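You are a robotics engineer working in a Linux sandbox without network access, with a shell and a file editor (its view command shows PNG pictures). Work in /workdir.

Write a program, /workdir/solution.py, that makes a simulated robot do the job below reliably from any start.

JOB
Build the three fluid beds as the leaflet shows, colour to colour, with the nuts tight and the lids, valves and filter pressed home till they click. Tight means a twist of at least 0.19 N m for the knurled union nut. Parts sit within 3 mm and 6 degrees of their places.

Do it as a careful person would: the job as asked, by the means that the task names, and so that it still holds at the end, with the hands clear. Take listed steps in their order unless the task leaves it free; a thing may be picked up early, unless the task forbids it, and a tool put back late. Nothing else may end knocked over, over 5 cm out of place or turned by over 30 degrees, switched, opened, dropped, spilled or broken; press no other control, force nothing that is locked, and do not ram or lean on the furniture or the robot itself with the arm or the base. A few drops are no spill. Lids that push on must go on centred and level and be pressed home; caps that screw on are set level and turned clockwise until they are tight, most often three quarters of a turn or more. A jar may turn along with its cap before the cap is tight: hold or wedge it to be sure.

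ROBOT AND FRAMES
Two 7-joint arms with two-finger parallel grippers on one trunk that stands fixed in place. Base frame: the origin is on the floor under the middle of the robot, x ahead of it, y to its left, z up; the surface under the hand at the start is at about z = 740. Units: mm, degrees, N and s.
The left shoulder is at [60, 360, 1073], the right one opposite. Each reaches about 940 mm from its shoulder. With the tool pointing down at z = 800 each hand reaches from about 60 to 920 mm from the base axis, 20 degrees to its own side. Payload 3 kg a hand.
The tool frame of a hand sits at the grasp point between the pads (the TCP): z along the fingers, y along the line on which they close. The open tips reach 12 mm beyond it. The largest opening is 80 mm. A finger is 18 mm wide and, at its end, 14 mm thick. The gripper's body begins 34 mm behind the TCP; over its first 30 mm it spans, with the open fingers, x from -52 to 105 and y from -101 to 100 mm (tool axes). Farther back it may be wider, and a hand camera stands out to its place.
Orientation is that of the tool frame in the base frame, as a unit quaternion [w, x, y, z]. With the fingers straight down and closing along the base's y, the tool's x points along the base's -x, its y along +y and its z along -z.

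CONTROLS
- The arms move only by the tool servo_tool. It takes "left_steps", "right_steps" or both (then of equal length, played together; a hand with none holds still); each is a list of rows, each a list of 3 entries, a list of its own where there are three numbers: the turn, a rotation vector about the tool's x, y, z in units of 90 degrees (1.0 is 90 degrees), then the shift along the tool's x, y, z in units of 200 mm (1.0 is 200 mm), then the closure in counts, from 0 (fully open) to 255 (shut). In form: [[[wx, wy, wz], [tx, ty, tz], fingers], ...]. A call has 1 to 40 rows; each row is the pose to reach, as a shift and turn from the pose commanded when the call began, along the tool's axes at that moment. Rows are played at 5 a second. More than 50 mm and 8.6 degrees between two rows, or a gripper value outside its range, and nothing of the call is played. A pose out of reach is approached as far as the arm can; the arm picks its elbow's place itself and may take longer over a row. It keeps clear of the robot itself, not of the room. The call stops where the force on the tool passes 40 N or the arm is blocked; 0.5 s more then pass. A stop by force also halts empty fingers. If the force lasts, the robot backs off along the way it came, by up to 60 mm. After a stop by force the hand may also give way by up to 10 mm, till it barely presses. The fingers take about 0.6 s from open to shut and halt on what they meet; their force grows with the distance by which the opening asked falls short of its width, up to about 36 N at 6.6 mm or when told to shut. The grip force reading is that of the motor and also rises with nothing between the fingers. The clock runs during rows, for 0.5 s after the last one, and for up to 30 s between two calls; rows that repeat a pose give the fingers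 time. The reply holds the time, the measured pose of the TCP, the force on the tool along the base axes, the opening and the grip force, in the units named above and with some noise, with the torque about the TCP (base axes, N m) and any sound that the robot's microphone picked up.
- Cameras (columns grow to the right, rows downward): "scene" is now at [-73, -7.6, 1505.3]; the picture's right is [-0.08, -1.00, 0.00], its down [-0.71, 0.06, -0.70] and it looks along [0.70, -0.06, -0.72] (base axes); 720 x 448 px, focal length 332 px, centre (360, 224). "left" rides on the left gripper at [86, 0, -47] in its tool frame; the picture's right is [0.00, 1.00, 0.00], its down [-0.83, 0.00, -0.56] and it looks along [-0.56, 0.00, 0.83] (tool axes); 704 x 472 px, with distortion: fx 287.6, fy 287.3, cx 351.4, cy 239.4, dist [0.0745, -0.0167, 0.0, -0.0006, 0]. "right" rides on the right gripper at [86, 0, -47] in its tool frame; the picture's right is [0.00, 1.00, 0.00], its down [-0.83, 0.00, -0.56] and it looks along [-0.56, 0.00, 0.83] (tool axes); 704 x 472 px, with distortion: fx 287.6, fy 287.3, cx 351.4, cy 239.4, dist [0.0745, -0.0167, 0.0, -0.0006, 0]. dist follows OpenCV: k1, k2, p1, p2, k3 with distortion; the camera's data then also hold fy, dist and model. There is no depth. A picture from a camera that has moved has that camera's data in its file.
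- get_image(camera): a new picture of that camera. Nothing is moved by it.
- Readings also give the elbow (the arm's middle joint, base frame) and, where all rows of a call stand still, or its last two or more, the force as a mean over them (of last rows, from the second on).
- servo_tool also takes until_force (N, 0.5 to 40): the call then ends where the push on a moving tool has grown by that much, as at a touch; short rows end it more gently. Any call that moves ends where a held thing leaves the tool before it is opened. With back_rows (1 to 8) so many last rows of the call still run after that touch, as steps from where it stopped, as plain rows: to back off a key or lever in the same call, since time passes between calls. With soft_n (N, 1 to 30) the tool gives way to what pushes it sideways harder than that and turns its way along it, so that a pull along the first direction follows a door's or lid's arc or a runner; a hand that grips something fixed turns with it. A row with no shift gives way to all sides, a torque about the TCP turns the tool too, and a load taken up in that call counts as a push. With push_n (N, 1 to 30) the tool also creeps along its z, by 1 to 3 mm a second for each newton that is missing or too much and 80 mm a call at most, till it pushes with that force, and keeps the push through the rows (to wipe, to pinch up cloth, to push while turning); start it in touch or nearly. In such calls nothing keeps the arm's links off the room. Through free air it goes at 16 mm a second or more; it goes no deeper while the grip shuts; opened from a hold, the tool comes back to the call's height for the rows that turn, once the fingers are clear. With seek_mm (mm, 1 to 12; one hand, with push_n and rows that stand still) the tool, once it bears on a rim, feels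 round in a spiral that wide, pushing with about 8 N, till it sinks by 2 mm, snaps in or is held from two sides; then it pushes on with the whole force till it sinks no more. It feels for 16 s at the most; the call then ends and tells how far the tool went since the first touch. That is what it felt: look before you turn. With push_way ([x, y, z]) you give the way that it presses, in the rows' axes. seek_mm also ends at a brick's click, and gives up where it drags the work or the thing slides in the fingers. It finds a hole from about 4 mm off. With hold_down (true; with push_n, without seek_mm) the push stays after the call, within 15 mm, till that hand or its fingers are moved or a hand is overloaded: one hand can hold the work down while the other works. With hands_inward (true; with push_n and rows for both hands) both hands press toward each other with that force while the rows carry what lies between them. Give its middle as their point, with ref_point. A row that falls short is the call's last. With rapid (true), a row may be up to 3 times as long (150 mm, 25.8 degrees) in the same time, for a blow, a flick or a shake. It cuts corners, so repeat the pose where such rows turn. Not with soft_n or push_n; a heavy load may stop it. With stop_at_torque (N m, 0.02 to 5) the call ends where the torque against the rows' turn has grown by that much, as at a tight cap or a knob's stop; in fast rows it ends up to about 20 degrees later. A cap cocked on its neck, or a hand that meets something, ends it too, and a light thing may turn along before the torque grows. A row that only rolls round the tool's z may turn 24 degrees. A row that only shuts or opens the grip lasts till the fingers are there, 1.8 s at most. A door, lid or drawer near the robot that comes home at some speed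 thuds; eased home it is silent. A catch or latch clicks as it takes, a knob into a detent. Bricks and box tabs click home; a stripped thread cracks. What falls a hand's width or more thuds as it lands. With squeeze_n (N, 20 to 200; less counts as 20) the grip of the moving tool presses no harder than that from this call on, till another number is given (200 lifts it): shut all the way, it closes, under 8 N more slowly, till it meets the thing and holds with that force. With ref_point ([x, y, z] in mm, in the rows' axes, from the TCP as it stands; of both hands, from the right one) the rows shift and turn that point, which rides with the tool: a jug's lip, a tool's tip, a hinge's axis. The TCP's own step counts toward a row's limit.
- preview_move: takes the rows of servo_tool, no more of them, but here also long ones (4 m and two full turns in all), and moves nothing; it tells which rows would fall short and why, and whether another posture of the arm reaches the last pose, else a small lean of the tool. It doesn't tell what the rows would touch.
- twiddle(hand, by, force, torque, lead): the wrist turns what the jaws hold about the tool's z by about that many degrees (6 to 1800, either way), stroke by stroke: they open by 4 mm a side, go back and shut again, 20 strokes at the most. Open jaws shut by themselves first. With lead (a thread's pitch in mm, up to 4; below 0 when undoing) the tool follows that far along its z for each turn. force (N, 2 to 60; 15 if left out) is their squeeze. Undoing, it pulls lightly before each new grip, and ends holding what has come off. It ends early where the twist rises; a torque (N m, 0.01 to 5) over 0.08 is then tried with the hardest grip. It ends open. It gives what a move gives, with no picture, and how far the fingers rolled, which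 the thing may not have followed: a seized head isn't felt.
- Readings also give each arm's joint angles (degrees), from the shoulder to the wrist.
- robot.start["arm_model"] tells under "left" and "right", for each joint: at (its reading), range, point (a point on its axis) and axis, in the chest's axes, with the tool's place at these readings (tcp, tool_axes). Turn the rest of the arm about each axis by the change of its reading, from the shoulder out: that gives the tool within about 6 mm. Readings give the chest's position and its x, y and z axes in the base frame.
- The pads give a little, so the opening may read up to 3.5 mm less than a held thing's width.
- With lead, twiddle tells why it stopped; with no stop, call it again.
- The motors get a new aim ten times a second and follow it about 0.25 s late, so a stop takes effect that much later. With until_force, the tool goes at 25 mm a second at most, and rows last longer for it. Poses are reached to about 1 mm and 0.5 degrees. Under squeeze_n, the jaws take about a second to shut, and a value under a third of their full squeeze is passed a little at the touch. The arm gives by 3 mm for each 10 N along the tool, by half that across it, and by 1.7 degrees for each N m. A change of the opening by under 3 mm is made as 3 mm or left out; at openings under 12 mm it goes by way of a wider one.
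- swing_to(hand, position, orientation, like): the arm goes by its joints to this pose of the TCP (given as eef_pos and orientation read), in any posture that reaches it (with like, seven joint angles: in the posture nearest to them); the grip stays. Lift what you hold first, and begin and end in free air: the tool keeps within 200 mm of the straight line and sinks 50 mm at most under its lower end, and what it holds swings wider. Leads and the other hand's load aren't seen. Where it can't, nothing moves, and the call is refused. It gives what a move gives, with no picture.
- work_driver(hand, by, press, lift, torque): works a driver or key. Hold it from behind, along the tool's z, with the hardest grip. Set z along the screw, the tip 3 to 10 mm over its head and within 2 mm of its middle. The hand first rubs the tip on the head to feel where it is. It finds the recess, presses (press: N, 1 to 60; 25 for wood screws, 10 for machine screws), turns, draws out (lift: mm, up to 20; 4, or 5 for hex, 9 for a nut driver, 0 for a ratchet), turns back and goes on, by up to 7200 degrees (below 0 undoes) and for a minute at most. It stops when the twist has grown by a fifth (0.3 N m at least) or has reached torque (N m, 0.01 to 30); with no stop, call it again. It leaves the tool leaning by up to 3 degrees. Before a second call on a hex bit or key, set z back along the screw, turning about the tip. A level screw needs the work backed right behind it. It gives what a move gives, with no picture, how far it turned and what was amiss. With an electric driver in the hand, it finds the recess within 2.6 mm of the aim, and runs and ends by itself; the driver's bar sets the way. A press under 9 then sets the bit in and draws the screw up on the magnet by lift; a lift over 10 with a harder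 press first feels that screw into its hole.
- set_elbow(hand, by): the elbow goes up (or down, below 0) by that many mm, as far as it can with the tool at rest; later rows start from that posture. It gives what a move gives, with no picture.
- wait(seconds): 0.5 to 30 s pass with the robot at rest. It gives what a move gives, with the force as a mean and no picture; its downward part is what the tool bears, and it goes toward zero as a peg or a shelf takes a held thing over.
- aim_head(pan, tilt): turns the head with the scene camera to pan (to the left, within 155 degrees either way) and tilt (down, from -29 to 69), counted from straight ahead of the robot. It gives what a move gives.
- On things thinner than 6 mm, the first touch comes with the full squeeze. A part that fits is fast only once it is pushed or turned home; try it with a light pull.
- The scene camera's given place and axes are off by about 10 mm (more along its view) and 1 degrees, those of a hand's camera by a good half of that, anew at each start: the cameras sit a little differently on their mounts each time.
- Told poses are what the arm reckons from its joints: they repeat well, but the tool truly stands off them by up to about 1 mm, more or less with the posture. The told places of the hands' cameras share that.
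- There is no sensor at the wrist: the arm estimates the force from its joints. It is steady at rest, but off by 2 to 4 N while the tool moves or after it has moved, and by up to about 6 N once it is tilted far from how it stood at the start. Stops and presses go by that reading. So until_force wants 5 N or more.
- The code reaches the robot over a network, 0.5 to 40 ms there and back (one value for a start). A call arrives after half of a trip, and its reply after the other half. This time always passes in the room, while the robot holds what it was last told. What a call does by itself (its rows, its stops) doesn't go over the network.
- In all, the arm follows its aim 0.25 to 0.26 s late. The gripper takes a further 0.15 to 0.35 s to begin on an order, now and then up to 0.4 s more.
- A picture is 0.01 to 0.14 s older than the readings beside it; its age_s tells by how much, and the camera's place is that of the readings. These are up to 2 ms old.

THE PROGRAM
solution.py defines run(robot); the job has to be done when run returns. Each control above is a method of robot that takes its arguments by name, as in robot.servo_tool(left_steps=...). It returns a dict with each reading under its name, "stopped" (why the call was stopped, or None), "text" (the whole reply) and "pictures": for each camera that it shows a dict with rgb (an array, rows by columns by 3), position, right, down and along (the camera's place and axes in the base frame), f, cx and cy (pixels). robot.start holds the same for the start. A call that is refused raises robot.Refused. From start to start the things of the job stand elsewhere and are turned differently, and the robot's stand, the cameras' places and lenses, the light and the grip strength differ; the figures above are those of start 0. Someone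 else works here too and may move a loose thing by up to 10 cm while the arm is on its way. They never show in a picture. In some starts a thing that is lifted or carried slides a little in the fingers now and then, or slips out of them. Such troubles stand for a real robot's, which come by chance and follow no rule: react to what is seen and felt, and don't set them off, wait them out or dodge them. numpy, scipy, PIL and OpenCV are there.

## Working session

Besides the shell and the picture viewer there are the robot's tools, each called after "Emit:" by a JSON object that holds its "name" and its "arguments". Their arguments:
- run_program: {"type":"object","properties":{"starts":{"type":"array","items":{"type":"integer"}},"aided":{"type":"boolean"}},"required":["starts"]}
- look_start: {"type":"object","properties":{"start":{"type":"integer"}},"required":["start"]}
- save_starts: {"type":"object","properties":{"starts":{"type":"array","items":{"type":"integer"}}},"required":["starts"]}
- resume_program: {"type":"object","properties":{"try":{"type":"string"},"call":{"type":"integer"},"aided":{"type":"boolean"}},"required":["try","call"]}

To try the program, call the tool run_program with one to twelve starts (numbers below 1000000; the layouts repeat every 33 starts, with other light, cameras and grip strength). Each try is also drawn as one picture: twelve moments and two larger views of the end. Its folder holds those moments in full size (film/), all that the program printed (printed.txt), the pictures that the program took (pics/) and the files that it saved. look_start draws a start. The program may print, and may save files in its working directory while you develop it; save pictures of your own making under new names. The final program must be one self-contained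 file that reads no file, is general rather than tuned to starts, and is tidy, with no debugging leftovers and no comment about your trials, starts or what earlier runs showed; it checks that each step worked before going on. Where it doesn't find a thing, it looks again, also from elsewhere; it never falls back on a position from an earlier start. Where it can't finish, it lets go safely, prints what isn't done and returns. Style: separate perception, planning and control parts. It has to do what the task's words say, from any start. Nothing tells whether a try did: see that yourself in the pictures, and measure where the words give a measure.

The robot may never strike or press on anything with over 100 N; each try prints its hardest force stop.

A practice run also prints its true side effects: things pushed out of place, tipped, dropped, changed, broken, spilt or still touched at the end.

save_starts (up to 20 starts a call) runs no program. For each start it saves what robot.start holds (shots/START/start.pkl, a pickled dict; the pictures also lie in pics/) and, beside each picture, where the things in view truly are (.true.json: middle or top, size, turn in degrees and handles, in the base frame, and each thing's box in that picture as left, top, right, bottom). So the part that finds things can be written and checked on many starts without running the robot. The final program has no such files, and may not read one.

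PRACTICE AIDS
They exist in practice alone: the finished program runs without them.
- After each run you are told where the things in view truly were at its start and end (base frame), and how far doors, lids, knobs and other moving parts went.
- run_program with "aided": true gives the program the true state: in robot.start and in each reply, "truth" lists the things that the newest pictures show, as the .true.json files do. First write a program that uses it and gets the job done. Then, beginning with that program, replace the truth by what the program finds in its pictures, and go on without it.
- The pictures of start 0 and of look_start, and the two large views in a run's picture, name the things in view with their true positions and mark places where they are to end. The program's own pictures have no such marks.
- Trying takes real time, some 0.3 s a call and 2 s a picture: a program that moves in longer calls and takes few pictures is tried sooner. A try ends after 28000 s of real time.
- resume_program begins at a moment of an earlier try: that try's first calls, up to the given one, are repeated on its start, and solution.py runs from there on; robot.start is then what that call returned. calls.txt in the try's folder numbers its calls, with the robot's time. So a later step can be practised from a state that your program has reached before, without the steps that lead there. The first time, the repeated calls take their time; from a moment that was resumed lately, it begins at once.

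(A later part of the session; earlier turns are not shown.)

```bash
cd /workdir/dev/src; cat h_arm.py; sed -n 1,330p i_job.py
```

```text
# ======================================================================================
# Control
# ======================================================================================

class Arm:
    """One arm with its jaws and camera."""

    def __init__(self, robot, side):
        self.robot, self.side = robot, side
        self.reach = Reach(robot.start, side)
        self.mount = np.zeros(6)
        self.clicked = self.dropped = False
        self._take(robot.start)
        self._aim_at_reading()
        self.opening = self.width

    @property
    def pose(self):
        return self.position, self.rotation

    def _take(self, reply):
        w, x, y, z = reply[self.side + "_orientation"]
        self.position = np.array(reply[self.side + "_eef_pos"], float)
        self.rotation = Rotation.from_quat([x, y, z, w]).as_matrix()
        self.force = np.array(reply[self.side + "_contact_force"], float)
        self.moment = np.array(reply[self.side + "_moment"], float)
        self.forearm_roll = float(reply[self.side + "_joint angles"][4])
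        self.width = float(reply[self.side + "_width"])
        self.clicked |= bool(re.search(r"heard:.*(snap|click)", reply["text"]))

    def _aim_at_reading(self):
        self.aim, self.aim_rotation = self.position.copy(), self.rotation.copy()

    def _play(self, rows, **options):
        """Plays rows of (position, rotation, opening) in one call; gives why it stopped, or None."""
        steps = [[(Rotation.from_matrix(self.aim_rotation.T @ rotation).as_rotvec() / (np.pi / 2)).tolist(),
                  (self.aim_rotation.T @ (position - self.aim) / 200).tolist(),
                  int(np.clip(round(255 * (1 - opening / 80)), 0, 255))] for position, rotation, opening in rows]
        try:
            reply = self.robot.servo_tool(**{self.side + "_steps": steps}, **options)
        except self.robot.Refused as refusal:
            raise Trouble(f"a move was refused: {refusal}") from refusal
        self._take(reply)
        self.aim, self.aim_rotation, self.opening = rows[-1]
        stopped = reply["stopped"] or ("out of reach" if "out of reach" in reply["text"] else None)
        if stopped or np.linalg.norm(self.position - self.aim) > 3 + 0.6 * np.linalg.norm(self.force):
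            self._aim_at_reading()
        self.dropped |= "left the tool" in (stopped or "")
        return stopped

    def follow(self, waypoints, pace=35.0, rest=0, **options):
        """Goes straight from waypoint to waypoint, `pace` mm a row; gives why it stopped, or None."""
        poses = [(self.aim, self.aim_rotation)]
        for waypoint in waypoints:
            poses += self.reach.between(poses[-1], waypoint, pace, 8.0)
        rows = [(*pose, self.opening) for pose in poses[1:] + poses[-1:] * rest]
        while rows:
            count = 1
            while count < min(40, len(rows)) and np.trace(self.aim_rotation.T @ rows[count][1]) > -0.9:
                count += 1
            stopped = self._play(rows[:count], **options)
            if stopped:
                return stopped
            rows = rows[count:]
        return None

    def travel(self, waypoints, **options):
        """A move that is expected to meet nothing."""
        stopped = self.follow(waypoints, **options)
        if stopped:
            raise Trouble(f"the {self.side} arm was stopped: {stopped}")

    def shift(self, by, **options):
        self.travel([(self.aim + by, self.aim_rotation)], **options)

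    def settle(self, position, rotation, tolerance=(0.35, 0.35, 1.5)):
        """Goes to a pose and corrects what the arm's friction leaves over."""
        for gain in (1.0, 0.6, 0.6):
            error = position - self.position
            twist = Rotation.from_matrix(rotation @ self.rotation.T).as_rotvec()
            if np.all(np.abs(error) < tolerance) and np.degrees(np.linalg.norm(twist)) < 0.7:
                return
            self.travel([(self.aim + gain * error, Rotation.from_rotvec(gain * twist).as_matrix() @ self.aim_rotation)],
                        pace=12.0, rest=2)

    def lower(self, z, pace=3.0, force=7.0):
        """Goes straight down to z or to a touch; tells how far above z it ended."""
        goal = self.aim + (z - self.position[2]) * UP
        self.follow([(goal, self.aim_rotation)], pace=pace, rest=1, until_force=force)
        return self.position[2] - z

    def press(self, force, lowest):
        """Bears straight down harder and harder, till the force (less after a click) or a height is reached."""
        start = self.position
        for _ in range(16):
            missing = force * (0.7 if self.clicked else 1) - self.force[2]
            step = at_height(0.8 * (start - self.position), -np.clip(missing / 4, 1.5, 4))
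            if missing < 0 or self.position[2] < lowest or self.follow([(self.aim + step, self.aim_rotation)], 2.0, 1):
                break
        self.relax()

    def relax(self):
        """Takes the push off without moving the tool much."""
        self.follow([(at_height(self.aim, max(self.aim[2], self.position[2])), self.aim_rotation)], pace=5.0)

    def jaws(self, opening, then=()):
        """Sets the opening, and then goes through any poses that are given."""
        if abs(opening - self.opening) > 0.5 or then:
            here = self.aim, self.aim_rotation
            self._play([(*pose, min(opening, 80.0)) for pose in [here] + (list(then) or [here])])

    def shut(self, squeeze=200):
        self._play([(self.aim, self.aim_rotation, 0.0)] * 2, squeeze_n=squeeze)

    def twist(self, arc, axis_point, limit):
        """Turns what is gripped clockwise along an arc, up to a torque; gives the torque about the upright axis."""
        def torque():
            return (self.moment + np.cross(self.position - axis_point, self.force) / 1000)[2]

        before = torque()
        stopped = self._play([(*pose, self.opening) for pose in arc], stop_at_torque=limit)
        if stopped and "torque" not in stopped and "left the tool" not in stopped:
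            raise Trouble(f"the {self.side} arm was stopped: {stopped}")
        return limit if "torque" in (stopped or "") else torque() - before

    def take_posture(self, position, rotation):
        """Goes by the joints to a nearby pose in free air, and has the elbow well placed there."""
        x, y, z, w = Rotation.from_matrix(rotation).as_quat().tolist()
        try:
            self._take(self.robot.swing_to(hand=self.side, position=position.tolist(), orientation=[w, x, y, z],
                                           like=self.reach.posture(position, rotation)[0].tolist()))
        except self.robot.Refused:
            return
        self._aim_at_reading()

    def look(self):
        picture = self.robot.get_image(camera=self.side)["pictures"][self.side]
        return View(picture, self.mount, (*self.pose, self.width))
# ======================================================================================
# The job
# ======================================================================================

# Views of the manifold for a camera's calibration: yaw, lean, distance.
CALIBRATION_VIEWS = [(0, -20, 260), (35, -15, 200), (0, 15, 210), (-45, -15, 190), (-95, 0, 230), (-135, 0, 230)]
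# Where each camera looks to cover its half of the table, in the manifold's frame.
SURVEY_SPOTS = {"left": [(-170, 60), (30, 60), (170, 60), (170, 310), (10, 310), (-170, 310)],
                "right": [(-170, -160), (30, -160), (170, -160), (170, -400), (10, -400), (-170, -400)]}
SNAP_KINDS, SNAP_FORCE = ("lid", "valve", "filter"), 32.0
# The opening at which the fingertips bear on a part's top.
TAMP_OPENING = {"disc": 10, "ring": 10, "tube": 22, "nut": 45, "lid": 10, "valve": 0, "filter": 0}
TIGHT_TORQUE, TORQUE_LIMIT = 0.28, 0.5
ATTEMPTS, TOUCHES = 7, 24


def is_tight(torques, needed):
    """A nut is tight when, after most of its travel, the torque limit has ended two strokes or many were hard."""
    return len(torques) > 0.95 * needed and (sum(torque >= TORQUE_LIMIT for torque in torques[-5:]) >= 2
                                             or np.mean(torques[-8:]) > TIGHT_TORQUE)


class Job:
    def __init__(self, robot):
        self.robot = robot
        self.arms = {side: Arm(robot, side) for side in ("left", "right")}
        self.arm = None
        self.held = None
        self.bench = self.planner = None
        self.tight = []

    # ---------------------------------------------------------------- getting about

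    def park(self, arm):
        home = np.array([400.0, 440.0 * arm.reach.sign, 1050.0])
        arm.follow([(at_height(arm.aim, max(arm.aim[2], 930.0)), arm.aim_rotation)])
        arm.follow([(np.minimum(arm.aim, [620.0, np.inf, np.inf]), arm.aim_rotation), (home, TOOL_DOWN)], pace=48.0)
        arm.take_posture(home, TOOL_DOWN)

    def use(self, side):
        if self.arm and (self.arm.side != side or abs(self.arm.forearm_roll) > 100):
            self.park(self.arm)
        self.arm = self.arms[side]
        return self.arm

    def go(self, position, rotation):
        arm = self.arm
        arm.travel(self.planner.route(arm.side, arm.pose, (position, rotation), arm.width, self.held),
                   pace=25.0 if self.held else 40.0, rest=1)

    def look_down(self, side, target, distance=190.0, yaw=0.0, lean=-20.0):
        self.use(side)
        self.go(*self.planner.overlook(side, target, distance, yaw, lean))
        return self.arm.look()

    # ---------------------------------------------------------------- finding things

    def survey(self):
        for arm in self.arms.values():
            self.park(arm)
        rough = self.find_manifold()
        frames, views = {}, []
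        for side in ("right", "left"):
            frames[side], close_views = self.calibrate_hand(self.use(side), rough)
            views += close_views
            for x, y in SURVEY_SPOTS[side]:
                views.append(self.look_from_high(frames[side].to_base([x, y, -PLATE_HEIGHT]), 300, 0, -20))
        seats = plan_seats(collar_colours(close_views, frames["left"]))
        self.bench = Bench(frames, seats, views)
        self.planner = Planner(self.bench, {side: arm.reach for side, arm in self.arms.items()})
        self.find_missing()

    def find_manifold(self):
        for pan, tilt in ((0, 47), (-20, 42), (20, 52)):
            self.robot.aim_head(pan=pan, tilt=tilt)
            frame = spot_manifold(View(self.robot.get_image(camera="scene")["pictures"]["scene"]))
            if frame:
                return frame
        raise Trouble("the manifold is not to be seen")

    def look_from_high(self, target, distance, yaw, lean):
        poses = [view_pose(target, distance, yaw, lean + more) for more in range(0, 55, 5)]
        self.arm.follow([next((pose for pose in poses if self.arm.reach.allows(*pose, 8)), poses[-1])], rest=2)
        return self.arm.look()

    def calibrate_hand(self, arm, frame):
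        views, holes = [], []
        for spin in (0, -15, 15):
            for yaw, lean, distance in CALIBRATION_VIEWS:
                view = self.look_from_high(frame.to_base([-35, -20, 0]), distance,
                                           frame.yaw + arm.reach.sign * (yaw + spin), lean)
                pixels = find_holes(view, frame, *((30, 2) if views else (60, 8)))
                if pixels is not None:
                    frame = frame if views else frame_from_holes(view, pixels, frame.origin[2])
                    views, holes = views + [view], holes + [pixels]
            if len(views) >= 4:
                fitted, mount, quality = calibrate(views, holes, frame)
                if quality > 0.65:
                    arm.mount = mount
                    return fitted, views
                views, holes = [], []
        raise Trouble(f"the {arm.side} camera can't make out the manifold")

    def find_missing(self, near=None):
        """Looks for parts that aren't accounted for: round one place first, then all over the table."""
        bench = self.bench
        looks = [(self.arm.side, near, distance, yaw) for distance, yaw in ((260, 0), (300, -90 * self.arm.reach.sign))
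                 if near is not None]
        looks += [(side, bench.frames[side].to_base([x + shift, y, 0]), 280, yaw * self.arms[side].reach.sign)
                  for shift, yaw in ((-40, -60), (20, -150))
                  for side in sorted(self.arms, key=lambda side: side != self.arm.side) for x, y in SURVEY_SPOTS[side]]
        views = []
        for side, target, distance, yaw in looks:
            if not bench.missing():
                return
            try:
                views = views[-3:] + [self.look_down(side, at_height(target, TABLE_Z), distance, yaw)]
            except Trouble:
                continue
            bench.search(views, side)
        if bench.missing():
            raise Trouble("can't find: " + ", ".join(" ".join(name).strip() for name in bench.missing()))

    # ---------------------------------------------------------------- picking and putting down

    def take(self, part, plan):
        """Picks a part up. `plan(sides)` gives the grasp, anew after each closer look."""
        grasp = plan(self.arms)
        arm = self.use(grasp.side)
        arm.jaws(80)
        views = [self.look_down(arm.side, part.centre, 190, tool_yaw(grasp.rotation), 5 if part.kind == "tube" else -20)]
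        self.bench.clutter.carve(views)
        for closer in (True, False):
            self.bench.measure(part, views, arm.side)
            grasp = plan([arm.side], grasp.rotation)
            if grasp is None:
                raise Trouble(f"the {part} can't be taken as planned")
            if closer or not np.allclose(grasp.rotation, arm.rotation, atol=0.1):
                self.go(at_height(grasp.position, max(part.top + 32, grasp.position[2] + 45)), grasp.rotation)
            arm.jaws(grasp.opening)
            if closer:
                views.append(arm.look())
        self.grip(part, grasp)

    def grip(self, part, grasp):
        arm = self.arm
        arm.settle(at_height(grasp.position, arm.position[2]), grasp.rotation, (0.7, 0.7, 2))
        if arm.lower(grasp.position[2], pace=5.0) > 2.5:
            arm.shift(30 * UP)
            raise Trouble(f"the fingers met something beside the {part}")
        arm.relax()
        arm.settle(at_height(grasp.position, max(arm.position[2] - 0.5, grasp.position[2])), grasp.rotation, 0.5)
        self.bench.loose.remove(part)
        if part.kind == "ring":
            arm.jaws(RING_GRIP)
        else:
            arm.shut(200 if part.kind in SNAP_KINDS else 24)
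        if abs(arm.width - grasp.width + 1) > 4.5:
            arm.jaws(grasp.opening)
            arm.shift(30 * UP)
            raise Trouble(f"the fingers missed the {part}")
        self.held, arm.dropped = centred(part.held_by(*arm.pose)), False
        arm.shift(30 * UP, pace=12.0)

    def look_at_held(self):
        """Brings the held part's pose in the fingers up to date; gives the view."""
        self.arm.shift(0 * UP, rest=1)
        view, part = self.arm.look(), self.held
        self.held = find_held(view, part, self.arm.pose)
        if self.held is None and self.arm.opening == 0 and self.arm.width > 6:
            self.held = part
        if self.held is None:
            raise Trouble(f"the {part} is not in the fingers")
        return view

    def put_down(self, elevation):
        arm = self.arm
        spot, yaw = self.planner.resting_place(self.held, elevation, arm.side)
        position, rotation = resting_pose(self.held, spot, yaw, elevation)
        self.go(position + 22 * UP, rotation)
        arm.lower(position[2] + 0.3)
        arm.relax()
        self.bench.loose.append(self.held.carried(*arm.pose).resting_on(spot[2]))
        self.let_go(self.bench.loose[-1].top)

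    def let_go(self, top):
        arm = self.arm
        arm.jaws(arm.width + 10)
        self.held = None
        arm.shift(max(top + 22 - arm.position[2], 15) * UP, pace=12.0)

    def set_aside(self, part, depth=0):
        """Moves a part to where it is easy to take, or else a part that is in its way."""
        if self.planner.moving_grasp(part, self.arms):
            self.take(part, partial(self.planner.moving_grasp, part))
            return self.put_down(resting_elevation(part))
        blocker = self.planner.blocker(part)
        if blocker is None or depth > 2:
            raise Trouble(f"no hand can get at the {part}")
        return self.set_aside(blocker, depth + 1)

    def fetch(self, seat):
        """Gets a part for this seat into a hand, held so that it can be fitted."""
        for _ in range(6):
            parts = [part for part in self.bench.loose if (part.kind, part.colour) == (seat.kind, seat.colour)]
            part = max(parts, key=lambda part: part.centre[1])
            if self.planner.fitting_grasp(part, seat, self.arms):
                return self.take(part, partial(self.planner.fitting_grasp, part, seat))
            self.set_aside(part)
        raise Trouble(f"the {seat} can't be got hold of in the right way")

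    # ---------------------------------------------------------------- fitting

    def line_up(self, seat):
        """Holds the part over its seat and measures both; gives the tool's last pose and how far in the part is then."""
        arm, bench = self.arm, self.bench
        frame, mouth = bench.frames[arm.side], at_height(seat.centre, HEIGHTS[seat.kind][1])
        yaw = self.planner.fitting_yaw(self.held, seat, arm.side)
        if yaw is not None:
            self.go(*holding_pose(self.held, frame.to_base(mouth) + 16 * UP, yaw))
            view = self.look_at_held()
            frame = refit_frame(view, frame, bench.fitted, [self.held.carried(*arm.pose)], frame.to_base(seat.centre))
        if yaw is None or lean_for(self.held, 90)[1] > 2 or self.planner.fitting_yaw(self.held, seat, arm.side) is None:
            raise Trouble(f"the {seat} sits badly in the fingers")
        position, rotation = fitting_pose(self.held, seat, frame, yaw)
        return position, rotation, holding_pose(self.held, frame.to_base(mouth), yaw)[0][2] - position[2]

    def insert(self, seat):
        """Lowers the held part into its seat; where it meets the rim instead, it is lifted and tried close by."""
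        arm = self.arm
        position, rotation, depth = self.line_up(seat)
        above, misses = position + (depth + 3) * UP, []
        entered = position[2] + (depth - 1.3 if seat.kind in STATIONS else min(depth / 2, 6))
        arm.clicked = False
        while arm.position[2] > position[2] + min(depth / 2, 6) and not arm.clicked:
            if len(misses) == TOUCHES:
                raise Trouble(f"the {seat} doesn't go into its seat")
            if misses:
                arm.shift((above[2] - arm.aim[2]) * UP, pace=8.0)
            arm.settle(above + likeliest_offset(misses, tool_yaw(rotation)), rotation)
            arm.lower(position[2] - (0 if seat.kind in RELEASE_HEIGHT else 3), pace=4.0 if depth > 20 else 2.0)
            misses.append(arm.position - position)
            if seat.kind in SNAP_KINDS and arm.position[2] < entered:
                arm.press(SNAP_FORCE, position[2] - 4)
                entered = arm.position[2] - 1.3
        arm.relax()
        self.let_go(max(self.held.carried(*arm.pose).top, above[2] - 15))

    def fit(self, seat):
        self.fetch(seat)
        self.insert(seat)
        self.bench.fitted.append(replace(seat, centre=seat.centre + NUT_TRAVEL * UP * (seat.kind == "nut")))
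        self.check(self.bench.fitted[-1])

    def inspect(self, body):
        """Looks at a fitted part, if need be from several sides; gives it as seen and how far too high it stands."""
        bench, side = self.bench, self.arm.side
        frame, others = bench.frames[side], [other for other in bench.fitted if other is not body]
        for yaw in (-25, 25, 0):
            view = self.look_down(side, frame.to_base(body.centre), 150, yaw * self.arm.reach.sign,
                                  0 if body.kind in ("disc", "ring") else 18)
            manifold = Manifold(refit_frame(view, frame, bench.fitted, [], frame.to_base(body.centre)), others)
            seen = find_seated(view, body, manifold)
            if seen:
                return seen, manifold.frame.from_base(seen.centre)[2] - body.centre[2]
        bench.fitted.remove(body)
        raise Trouble(f"the {body} is not in its seat")

    def check(self, body):
        """Makes sure that a part sits right and, if it is a push fit, has been pressed home."""
        home = self.bench.frames[self.arm.side].origin[2] + body.top
        for _ in range(3):
            seen, rise = self.inspect(body)
            if rise < 2.8 and seen.tilt < 6 and (self.arm.clicked or body.kind not in SNAP_KINDS):
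                return
            rise = self.tamp(seen, home)
            if abs(rise) < 2:
                return
            if rise < 0:
                break
        else:
            self.bench.loose.append(seen)
        self.bench.fitted.remove(body)
        raise Trouble(f"the {body} doesn't go home")

    def tamp(self, part, home):
        """Presses on a part with the fingertips; tells how far above the height `home` they then feel its top."""
        arm, opening = self.arm, TAMP_OPENING[part.kind]
        position, rotation = self.planner.tamping_pose(part, opening, arm.side)
        arm.jaws(opening)
        self.go(position + 10 * UP, rotation)
        arm.settle(position + 5 * UP, rotation)
        arm.clicked, end = False, position[2] + home - part.top
        arm.lower(end - 4, pace=1.5)
        arm.press(SNAP_FORCE if part.kind in SNAP_KINDS else 7, end - 3)
        felt = arm.position[2] - end
        arm.shift(35 * UP, pace=12.0)
        arm.jaws(60)
        return felt

    def tighten(self, nut):
        for _ in range(6):
            plan = self.planner.nut_strokes(nut, self.bench.loose)
            if plan.first - plan.last > 8:
                break
            self.set_aside(self.planner.nut_blocker(nut))
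        self.use(plan.side)
        torques, needed = [], 360 * NUT_TRAVEL / NUT_PITCH / (plan.first - plan.last)
        while not is_tight(torques, needed):
            if len(torques) > 1.6 * needed + 10:
                raise Trouble("a nut doesn't come tight")
            self.work_nut(plan, torques, needed)
        nut.centre = at_height(nut.centre, HEIGHTS["nut"][0])
        if self.inspect(nut)[1] > 2.5:
            raise Trouble("a nut is not down")
        self.tight.append(nut)

    def work_nut(self, plan, torques, needed):
        """One spell of strokes, which ends before the nearly straight wrist has wound itself up."""
        arm = self.arm
        yaw = middle = (plan.first + plan.last) / 2
        position, rotation = plan.pose(middle)
        arm.jaws(68)
        if np.linalg.norm(position + 110 * UP - arm.position) > 10:
            self.go(position + 110 * UP, tool_rotation(middle, 25))
        arm.take_posture(position + 110 * UP, rotation)
        arm.travel([(position + 60 * UP, rotation)], pace=25.0)
        try:
            if arm.lower(position[2], pace=5.0) > 3:
                raise Trouble("the hand met something beside a nut")
```

```bash
cd /workdir/dev/src; sed -n 331,420p i_job.py; cat zz_debug.py; cat ../x_ring.py 2>/dev/null || cat x_ring.py
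```

```text
            drift, roll = np.zeros(3), arm.forearm_roll
            for _ in range(40):
                arm.jaws(66, then=plan.arc(yaw, plan.first, drift))
                error = plan.pose(plan.first)[0] - arm.position
                if np.linalg.norm(error) > 2:
                    arm.shift(0.7 * error)
                drift += error if np.linalg.norm(error) > 2 else 0.3 * error
                arm.shut()
                sink = 0.5 + NUT_PITCH * (plan.first - plan.last) / 360
                torques.append(arm.twist(plan.arc(plan.first, plan.last, drift, sink), plan.axis_point, TORQUE_LIMIT))
                yaw = middle + wrap(tool_yaw(arm.rotation) - middle)
                if is_tight(torques, needed) or abs(arm.forearm_roll - roll) > 28:
                    break
        finally:
            arm.jaws(68, then=plan.arc(yaw, middle))
            arm.follow([(position + 110 * UP, rotation)], pace=20.0)
        arm.take_posture(position + 110 * UP, rotation)

    def make_room(self):
        for _ in self.bench.seats:
            part = self.planner.hemmed_in()
            if part:
                self.set_aside(part)

    # ---------------------------------------------------------------- the whole

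    def empty_hand(self):
        if self.arm.dropped or self.arm.width < 6:
            self.held = None
        if self.held:
            self.put_down(resting_elevation(self.held.carried(*self.arm.pose)))

    def persist(self, step, *arguments):
        """Does a step; after a mishap it empties the hand, finds what was lost and tries again."""
        for remaining in range(ATTEMPTS - 1, -1, -1):
            try:
                self.use(self.arm.side)
                self.empty_hand()
                self.find_missing(self.arm.position)
                return step(*arguments)
            except Trouble as trouble:
                if not remaining:
                    raise
                print(f"Trying again: {trouble}.")

    def build(self):
        self.survey()
        for kind in HEIGHTS:
            self.build_step(kind)

    def build_step(self, kind):
        if kind == "tube":
            self.persist(self.make_room)
        for seat in self.bench.open_seats():
            if seat.kind == kind:
                self.persist(self.fit, seat)
        for nut in self.slack_nuts():
            self.persist(self.tighten, nut)

    def slack_nuts(self):
        return [body for body in self.bench.fitted if body.kind == "nut" and body not in self.tight]

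    def left_to_do(self):
        if self.bench is None:
            return "everything"
        counts = Counter([f"fit {seat}" for seat in self.bench.open_seats()] + ["tighten nut"] * len(self.slack_nuts()))
        return ", ".join(f"{step} ({count})" for step, count in counts.items())

    def withdraw(self):
        """Puts down whatever is held and takes the hand away."""
        if self.arm:
            with suppress(Trouble):
                self.empty_hand()
            with suppress(Trouble):
                self.park(self.arm)


def run(robot):
    job = Job(robot)
    try:
        job.build()
        print("The three fluid beds are built.")
    except Trouble as trouble:
        print(f"Stopped: {trouble}. Not done: {job.left_to_do()}.")
    job.withdraw()


# ---- dev only: logging, records, checkpoints
import pickle as _pk, time as _tm, traceback as _tb, copy as _cp
np.set_printoptions(precision=1, suppress=True, linewidth=200)
_NAME={'disc':'porous disc','ring':'sealing ring','tube':'powder tube','nut':'knurled union nut','lid':'dust lid','valve':'needle valve','filter':'air filter'}
class _D: n=0; log=None; truth=[]; recs=[]; depth=0; job=None; clock=0; tag=''; t0=_tm.time(); troubles=0; subject=None; strokes=0
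def _L(*a): print(f'{_D.n:4d} {_D.clock:6.0f}',' '*_D.depth,*a,file=_D.log,flush=True)
class _Rob:
    def __init__(s,r): s.r=r; s.start=r.start; s.Refused=r.Refused
    def __getattr__(s,name):
        def f(**kw):
            _D.n+=1
            if _tm.time()-_D.t0>_CAP*60: raise SystemError('time cap')
            try: out=getattr(s.r,name)(**kw)
            except s.r.Refused as e: _L('REFUSED',name,e); raise
            _D.clock=out.get('clock',_D.clock)
            if name=='get_image': _D.truth=out.get('truth') or []; _D.pic=out['pictures'][kw['camera']]
            else:
                sd='left' if 'left_steps' in kw else 'right' if 'right_steps' in kw else kw.get('hand')
                if sd:
                    ex=[l for l in out['text'].split('\n') if 'heard' in l or 'reach' in l]
                    _L('  .',name[:5],sd[0],len(kw.get(sd+'_steps',[])),*[k[:7] for k in kw if k in('until_force','stop_at_torque')],np.array(out[sd+'_eef_pos']),'F',np.array(out[sd+'_contact_force']),'Mz',out[sd+'_moment'][2],'w',out[sd+'_width'],'q',np.array(out[sd+'_joint angles']).round().astype(int),'STOP '+out['stopped'] if out['stopped'] else '',*[e[-150:] for e in ex])
            return out
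        return f
def _true(b):
    c=[t for t in _D.truth if t['name']==_NAME[b.kind]]
    if not c: return ''
    t=min(c,key=lambda t:np.linalg.norm(b.centre-t['centre'])); return f"true {t['centre']} tilt {t.get('tilt')} err {b.centre-t['centre']}"
def _show(x): return f'{x} {x.centre} t{x.tilt:.0f} h{heading(x.axis):.0f}' if isinstance(x,Body) else str(x) if isinstance(x,(str,np.ndarray,float,int)) else ''
def _wrap(cls,name,after=None):
    f=getattr(cls,name)
    def g(self,*a,**k):
        _L(name,*map(_show,a)); _D.depth+=1; old=_D.tag
        _D.tag=name
        if name in('inspect','take'): _D.subject=a[0]
        try:
            r=f(self,*a,**k)
            if after: after(self,r,*a)
            return r
        except Trouble as e:
            if not getattr(e,'seen',0):
                _L('TROUBLE',e); e.seen=1; _D.troubles+=1
                if _D.troubles>_MAXT: raise SystemError('too many troubles')
            raise
        finally: _D.depth-=1; _D.tag=old
    setattr(cls,name,g)
def _state(j): return dict(n=_D.n,bench=j.bench,tight=j.tight,side=j.arm.side,arms={s:{k:v for k,v in a.__dict__.items() if k!='robot'} for s,a in j.arms.items()})
def _ckpt(j,*a):
    f=j.bench.clutter.field; j.bench.clutter.field=None
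    _pk.dump(_plain(_state(j)),open(f'ck{_D.n}.pkl','wb')); j.bench.clutter.field=f; _L('CKPT',len(j.bench.fitted),len(j.tight))
def _plain(x,memo=None):
    memo={} if memo is None else memo
    if isinstance(x,(Body,Frame,Block,Bench,Clutter,Map,Reach)):
        if id(x) not in memo: memo[id(x)]={'__c':type(x).__name__,**{k:_plain(v,memo) for k,v in x.__dict__.items()}}
        return memo[id(x)]
    if isinstance(x,dict): return {k:_plain(v,memo) for k,v in x.items()}
    if isinstance(x,list): return [_plain(v,memo) for v in x]
    return x
def _rich(x,memo=None):
    memo={} if memo is None else memo
    if isinstance(x,dict) and '__c' in x:
        if id(x) not in memo: o=memo[id(x)]=object.__new__(globals()[x['__c']]); o.__dict__.update({k:_rich(v,memo) for k,v in x.items() if k!='__c'})
        return memo[id(x)]
    if isinstance(x,dict): return {k:_rich(v,memo) for k,v in x.items()}
    if isinstance(x,list): return [_rich(v,memo) for v in x]
    return x
_look=Arm.look
def _look2(self):
    v=_look(self); j=_D.job; b=j.bench
    r=_plain(dict(n=_D.n,tag=_D.tag,side=self.side,pic={**_D.pic,'rgb':cv2.imencode('.png',v.rgb)[1]},mount=self.mount,tool=v.tool,truth=_D.truth,held=j.held,subject=_D.subject,frame=b and b.frames[self.side],fitted=b and b.fitted,loose=b and b.loose))
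    _pk.dump(r,open(f'v{_D.n:04d}.pkl','wb')); _L('  look',_D.tag); return v
Arm.look=_look2
for _n in 'survey find_missing take put_down set_aside fit insert check tighten tamp'.split():
    if hasattr(Job,_n): _wrap(Job,_n)
_wrap(Job,'persist',_ckpt)
_wrap(Job,'grip',lambda j,r,p,g:_L('held',_show(j.held),g.side,'yaw',round(tool_yaw(g.rotation)),'lean',round(np.degrees(np.arcsin(-g.rotation[2,0]))),'open',round(g.opening)))
_wrap(Job,'line_up',lambda j,r,s:_L('lined aim',j.held.carried(*r[:2]).centre,'nominal',j.bench.frames[j.arm.side].to_base(s.centre),'depth %.1f'%r[2]))
_fh=find_held
def find_held(v,h,pose):
    r=_fh(v,h,pose); _L('inhand',h,h.centre,'->',*((r.centre,'swing %.1f'%angle_between(h.axis,r.axis),'tilt %.1f'%r.carried(*pose).tilt,_true(r.carried(*pose))) if r else ('NONE',_true(h.carried(*pose))))); return r
_wrap(Job,'inspect',lambda j,r,b:_L('seen',_show(r[0]),'rise %.1f'%r[1],_true(r[0])))
_tw=Arm.twist
def _tw2(self,arc,ax,lim):
    r=_tw(self,arc,ax,lim); _D.strokes+=1; t=''
    if _PEEK and _D.strokes%_PEEK==0:
        self.robot.get_image(camera=self.side); c=[t for t in _D.truth if t['name']==_NAME['nut'] and flat_distance(t['centre'],ax)<20]
        t=c and (c[0]['centre'],c[0]['yaw'],c[0]['tilt'])
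    _L('twist %.2f'%r,t); return r
Arm.twist=_tw2
_wrap(Bench,'measure',lambda b,r,p,*a:_L('->',_show(p),_true(p)))
_run=run; _init=Job.__init__
def _init2(self,robot): _D.job=self; _init(self,robot)
Job.__init__=_init2
def run(robot):
    _D.log=open('log.txt','w'); t0=_tm.time(); c0=_tm.process_time(); rob=_Rob(robot)
    try:
        if _RESUME:
            st=_rich(_pk.load(open(_RESUME,'rb'))); _D.n=st['n']
            def init(j,robot):
                _D.job=j; j.robot=robot; j.arms={}
                for s,d in st['arms'].items(): a=j.arms[s]=object.__new__(Arm); a.__dict__.update({'dropped':False,'forearm_roll':0,**d}); a.robot=robot
                j.arm=j.arms[st['side']]; j.held=None; j.bench=st['bench']; j.tight=st['tight']; j.bench.clutter.carve([])
                j.planner=Planner(j.bench,{s:a.reach for s,a in j.arms.items()})
            Job.__init__=init; Job.survey=lambda j:None
        if _UNTIL:
            bs=Job.build_step; ks=list(HEIGHTS)
            def step(j,kind):
                if ks.index(kind)>ks.index(_UNTIL): raise SystemError('until')
                bs(j,kind)
            Job.build_step=step
        _run(rob)
    except Exception: _L(_tb.format_exc()); print(_tb.format_exc()[-500:])
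    finally: print('real',round(_tm.time()-t0),'cpu',round(_tm.process_time()-c0))
def _exp(self):
    arm=self.arm
    part=min([p for p in self.bench.loose if p.kind=='ring'],key=lambda p:p.centre[1])
    seat=[s for s in self.bench.open_seats()][0]
    _t=Arm._take
    def tk(a,r): _t(a,r); a.gf=r[a.side+'_gripper_force']
    Arm._take=tk
    def peek(tag):
        _D.tag=tag; arm.look(); _L('RES',tag,'w',arm.width,'gf',arm.gf,_true(replace(part,centre=arm.position-12*UP)))
    R=tool_rotation(0,0)
    for ask,off,sq in [(43.8,0,24),(43.8,0,24),(42.5,0,24),(42.5,0,24),(41,0,24),(38,0,24),(43.8,0,200),(43.8,0,200),(42.5,0,200),(0,19.8,20),(0,19.8,200)]:
        arm._play([(arm.aim,arm.aim_rotation,57 if ask else 20)]*2,squeeze_n=sq)
        arm.travel([(at_height(part.centre,max(800,arm.aim[2])),R),(at_height(part.centre,800),R)]); _D.tag='x'; arm.look()
        t=min([t for t in _D.truth if t['name']=='sealing ring'],key=lambda t:flat_distance(t['centre'],part.centre)); part.centre=np.array(t['centre'],float)
        p=at_height(part.centre,756.5)+[0,off,0]
        arm.travel([(p+20*UP,R)]); arm.settle(p,R,0.5)
        arm.jaws(ask); _L('RES shut',ask,sq,arm.width,arm.gf)
        arm.shift(30*UP,pace=12.0); peek('up')
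        arm.travel([(p,R)],pace=10); arm.jaws(57 if ask else 20); arm.shift(30*UP)
Job.build=_exp
```

```bash
cd /workdir/dev/src; cat b_view.py b2_colour.py
```

```text
# ======================================================================================
# Perception: pictures
# ======================================================================================

# A hand camera's place in the tool frame, and a line of sight that is well clear of the fingers.
CAMERA_PLACE, CAMERA_SIGHT = np.array([86.0, 0.0, -47.0]), direction(180, 67)
# Outline of a finger in the tool frame: (z, half width, inner side, outer side) from its pad.
FINGER_SECTIONS = [(12, 9, 0, 14), (-5, 9, 0, 15), (-24, 10.5, 13, 26), (-34, 10.5, 13, 26)]


class View:
    """One picture with its camera. `mount` corrects the told camera pose, in the camera's axes."""

    def __init__(self, picture, mount=np.zeros(6), tool=None):
        self.rgb = np.ascontiguousarray(picture["rgb"])
        self.focal = np.array([picture["f"], picture.get("fy", picture["f"])], float)
        self.middle = np.array([picture["cx"], picture["cy"]], float)
        self.dist = np.array(picture.get("dist", np.zeros(5)), float)
        self.told_place = np.array(picture["position"], float)
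        self.told_axes = np.column_stack([picture[k] for k in ("right", "down", "along")])
        self.tool = tool
        self.cache = {}
        self.remount(mount)

    def remount(self, mount):
        self.place = self.told_place + self.told_axes @ mount[:3]
        self.axes = self.told_axes @ Rotation.from_rotvec(mount[3:]).as_matrix()
        self.clear = np.zeros(self.rgb.shape[:2], np.uint8)
        self.clear[4:-4, 4:-4] = 1
        if self.tool is not None:
            self._mask_fingers(*self.tool)

    def _mask_fingers(self, tcp, rotation, width):
        for side in (1, -1):
            sections = [[[x * (half + 1.5), side * (width / 2 + y), z + 1.5 * (z > 0)]
                         for x in (1, -1) for y in (inner - 2.5, outer + 2)]
                        for z, half, inner, outer in FINGER_SECTIONS]
            for lower, upper in zip(sections, sections[1:]):
                corners = self.project(np.array(lower + upper) @ rotation.T + tcp)
                cv2.fillConvexPoly(self.clear, cv2.convexHull(corners.astype(np.int32)), 0)

    def project(self, points):
        local = (np.asarray(points, float) - self.place) @ self.axes
        depth = np.maximum(local[..., 2], 1.0)
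        x, y = local[..., 0] / depth, local[..., 1] / depth
        k1, k2, p1, p2, k3 = self.dist
        r2 = np.minimum(x * x + y * y, 3.0)
        gain = 1 + r2 * (k1 + r2 * (k2 + r2 * k3))
        x, y = np.clip(x, -9, 9), np.clip(y, -9, 9)
        bent = np.stack([x * gain + 2 * p1 * x * y + p2 * (r2 + 2 * x * x),
                         y * gain + p1 * (r2 + 2 * y * y) + 2 * p2 * x * y], -1)
        return bent * self.focal + self.middle

    def ground(self, pixels, z):
        """Where the rays through these pixels meet the level z."""
        bent = ((np.asarray(pixels, float) - self.middle) / self.focal).reshape(-1, 1, 2)
        flat = cv2.undistortPoints(bent, np.eye(3), self.dist).reshape(-1, 2)
        rays = np.column_stack([flat, np.ones(len(flat))]) @ self.axes.T
        return self.place + rays * ((z - self.place[2]) / np.minimum(rays[:, 2:], -1e-3))

    def lookup(self, image, pixels):
        """Nearest-pixel values of an image of this view's size."""
        column = np.clip(np.rint(pixels[..., 0]).astype(int), 0, image.shape[1] - 1)
        row = np.clip(np.rint(pixels[..., 1]).astype(int), 0, image.shape[0] - 1)
        return image[row, column]

    def sees(self, points):
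        return self.lookup(self.clear, self.project(points)) > 0

    @property
    def tone(self):
        """The picture with its blacks raised, so that ratios in it aren't ruled by grain."""
        if "tone" not in self.cache:
            level = max(float(np.median(self.rgb[::8, ::8].max(-1))), 40.0)
            self.cache["tone"] = self.rgb.astype(np.float32) + np.float32(0.25 * level)
        return self.cache["tone"]

    def normals(self, points, tangents):
        pixels = self.project(points)
        along = unit(self.project(points + 0.1 * tangents) - pixels)
        return pixels, np.stack([along[..., 1], -along[..., 0]], -1)

    def find_edges(self, points, tangents, reach):
        """Looks across each outline point for the picture's edge.

        Gives its offset in pixels, the change of the point's own offset for each mm that it
        moves, and how clear the edge is, from 0 (there is none) to 1.
        """
        pixels, normals = self.normals(points, tangents)
        steps = np.arange(-reach - 2, reach + 2.01, 0.5)
        probe = (pixels[:, None] + normals[:, None] * steps[:, None]).astype(np.float32)
        profile = cv2.remap(self.tone, probe[..., 0], probe[..., 1], cv2.INTER_CUBIC,
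                            borderMode=cv2.BORDER_REPLICATE)
        profile /= profile.mean(1, keepdims=True)
        slope = 2 * np.linalg.norm(gaussian_filter1d(profile, 1.4, axis=1, order=1), axis=2)[:, 3:-3]
        steps = steps[4:-4]
        before, here, after = slope[:, :-2], slope[:, 1:-1], slope[:, 2:]
        merit = here * (here >= before) * (here >= after) * np.exp(-0.5 * (steps / reach) ** 2)
        best = np.arange(len(points)), merit.argmax(1)
        curve = np.minimum(before[best] - 2 * here[best] + after[best], -1e-9)
        offset = steps[best[1]] + np.clip(0.25 * (before[best] - after[best]) / curve, -0.5, 0.5)
        gain = np.stack([((self.project(points + 0.1 * e) - pixels) * normals).sum(1) * 10
                         for e in np.eye(3)], 1)
        return offset, gain, np.minimum(merit[best] / 0.2, 1) * (merit[best] > 0.025) * self.lookup(self.clear, pixels)


def robust_step(rows, offsets, scale, prior_weight, prior_offset):
    """One least-squares step that ignores stray edges and leans on a prior."""
    step = np.zeros(rows.shape[1])
    for width in (3 * scale, 2 * scale, scale, scale):
        weights = 1 / (1 + ((offsets - rows @ step) / width) ** 2) ** 2
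        step = np.linalg.solve(rows.T @ (rows * weights[:, None]) + np.diag(prior_weight),
                               rows.T @ (offsets * weights) + prior_weight * prior_offset)
    return step


def circle(centre, radius, count):
    angles = np.linspace(0, 2 * np.pi, count, endpoint=False)
    outward = np.column_stack([np.cos(angles), np.sin(angles), np.zeros(count)])
    return centre + radius * outward, np.cross(UP, outward)


# ======================================================================================
# Perception: colours
# ======================================================================================

def ramp(x, zero, one):
    return np.clip((x - zero) / np.float32(one - zero), 0, 1)


def hues(view):
    """Redness, blueness and lightness against the table's wood, which cancels cast and exposure."""
    if "hues" not in view.cache:
        logs = np.log(cv2.GaussianBlur(view.rgb.astype(np.float32), (0, 0), 0.8) + 6)
        maps = np.stack([logs[..., 0] - logs[..., 1], logs[..., 2] - logs[..., 1], logs.max(2)])
        samples = maps[:, ::6, ::6].reshape(3, -1)
        wood = np.array([0.24, -0.41, 4.8])
        for radius in (0.2, 0.12, 0.1):
            near = (np.hypot(*(samples[:2] - wood[:2, None])) < radius) & (samples[2] > wood[2] - 0.8)
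            if near.sum() > 50:
                wood = np.median(samples[:, near], 1)
        view.cache["hues"] = maps - wood.astype(np.float32)[:, None, None]
    return view.cache["hues"]


def _neutral(red, blue):
    return ramp(blue - red, 0.17, 0.3) * ramp(np.hypot(red + 0.2, blue - 0.35), 0.42, 0.28)


COLOUR_RULES = {
    "wood": lambda r, b, l: ramp(np.hypot(1.6 * r, b + 0.02), 0.26, 0.16) * ramp(l, -1.3, -0.9),
    "cream": lambda r, b, l: ramp(b - r, 0.13, 0.24) * ramp(np.hypot(r + 0.16, b - 0.27), 0.36, 0.24)
    * ramp(l, -0.5, -0.25),
    "white": lambda r, b, l: ramp(b - r, 0.1, 0.22) * ramp(np.hypot(r + 0.16, b - 0.27), 0.4, 0.28)
    * ramp(l, -0.75, -0.45),
    "grey": lambda r, b, l: _neutral(r, b) * ramp(l, 0.0, -0.2) * ramp(l, -1.45, -1.1),
    "black": lambda r, b, l: ramp(b - r, 0.05, 0.2) * ramp(np.hypot(r + 0.2, b - 0.35), 0.55, 0.4)
    * ramp(l, -0.7, -1.0),
    "purple": lambda r, b, l: ramp(b, 0.55, 0.75) * ramp(r, -0.2, -0.05) * ramp(r, 0.6, 0.45),
    "green": lambda r, b, l: ramp(r, -0.35, -0.5) * ramp(b, 0.05, -0.15),
    "orange": lambda r, b, l: ramp(r, 0.3, 0.42) * ramp(r, 0.95, 0.8) * ramp(b, -0.15, -0.3),
    "red": lambda r, b, l: ramp(r, 0.4, 0.6) * ramp(b, -0.18, -0.03) * ramp(b, 0.7, 0.55),
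    "blue": lambda r, b, l: ramp(b, 0.58, 0.75) * ramp(r, -0.25, -0.38),
    "brass": lambda r, b, l: ramp(b + r, -0.12, -0.25) * ramp(np.abs(r), 0.25, 0.15),
}


def likeness(view, colour):
    """For each pixel, from 0 to 1, how much it looks like this colour."""
    if colour not in view.cache:
        view.cache[colour] = COLOUR_RULES[colour](*hues(view)).astype(np.float16)
    return view.cache[colour]
```

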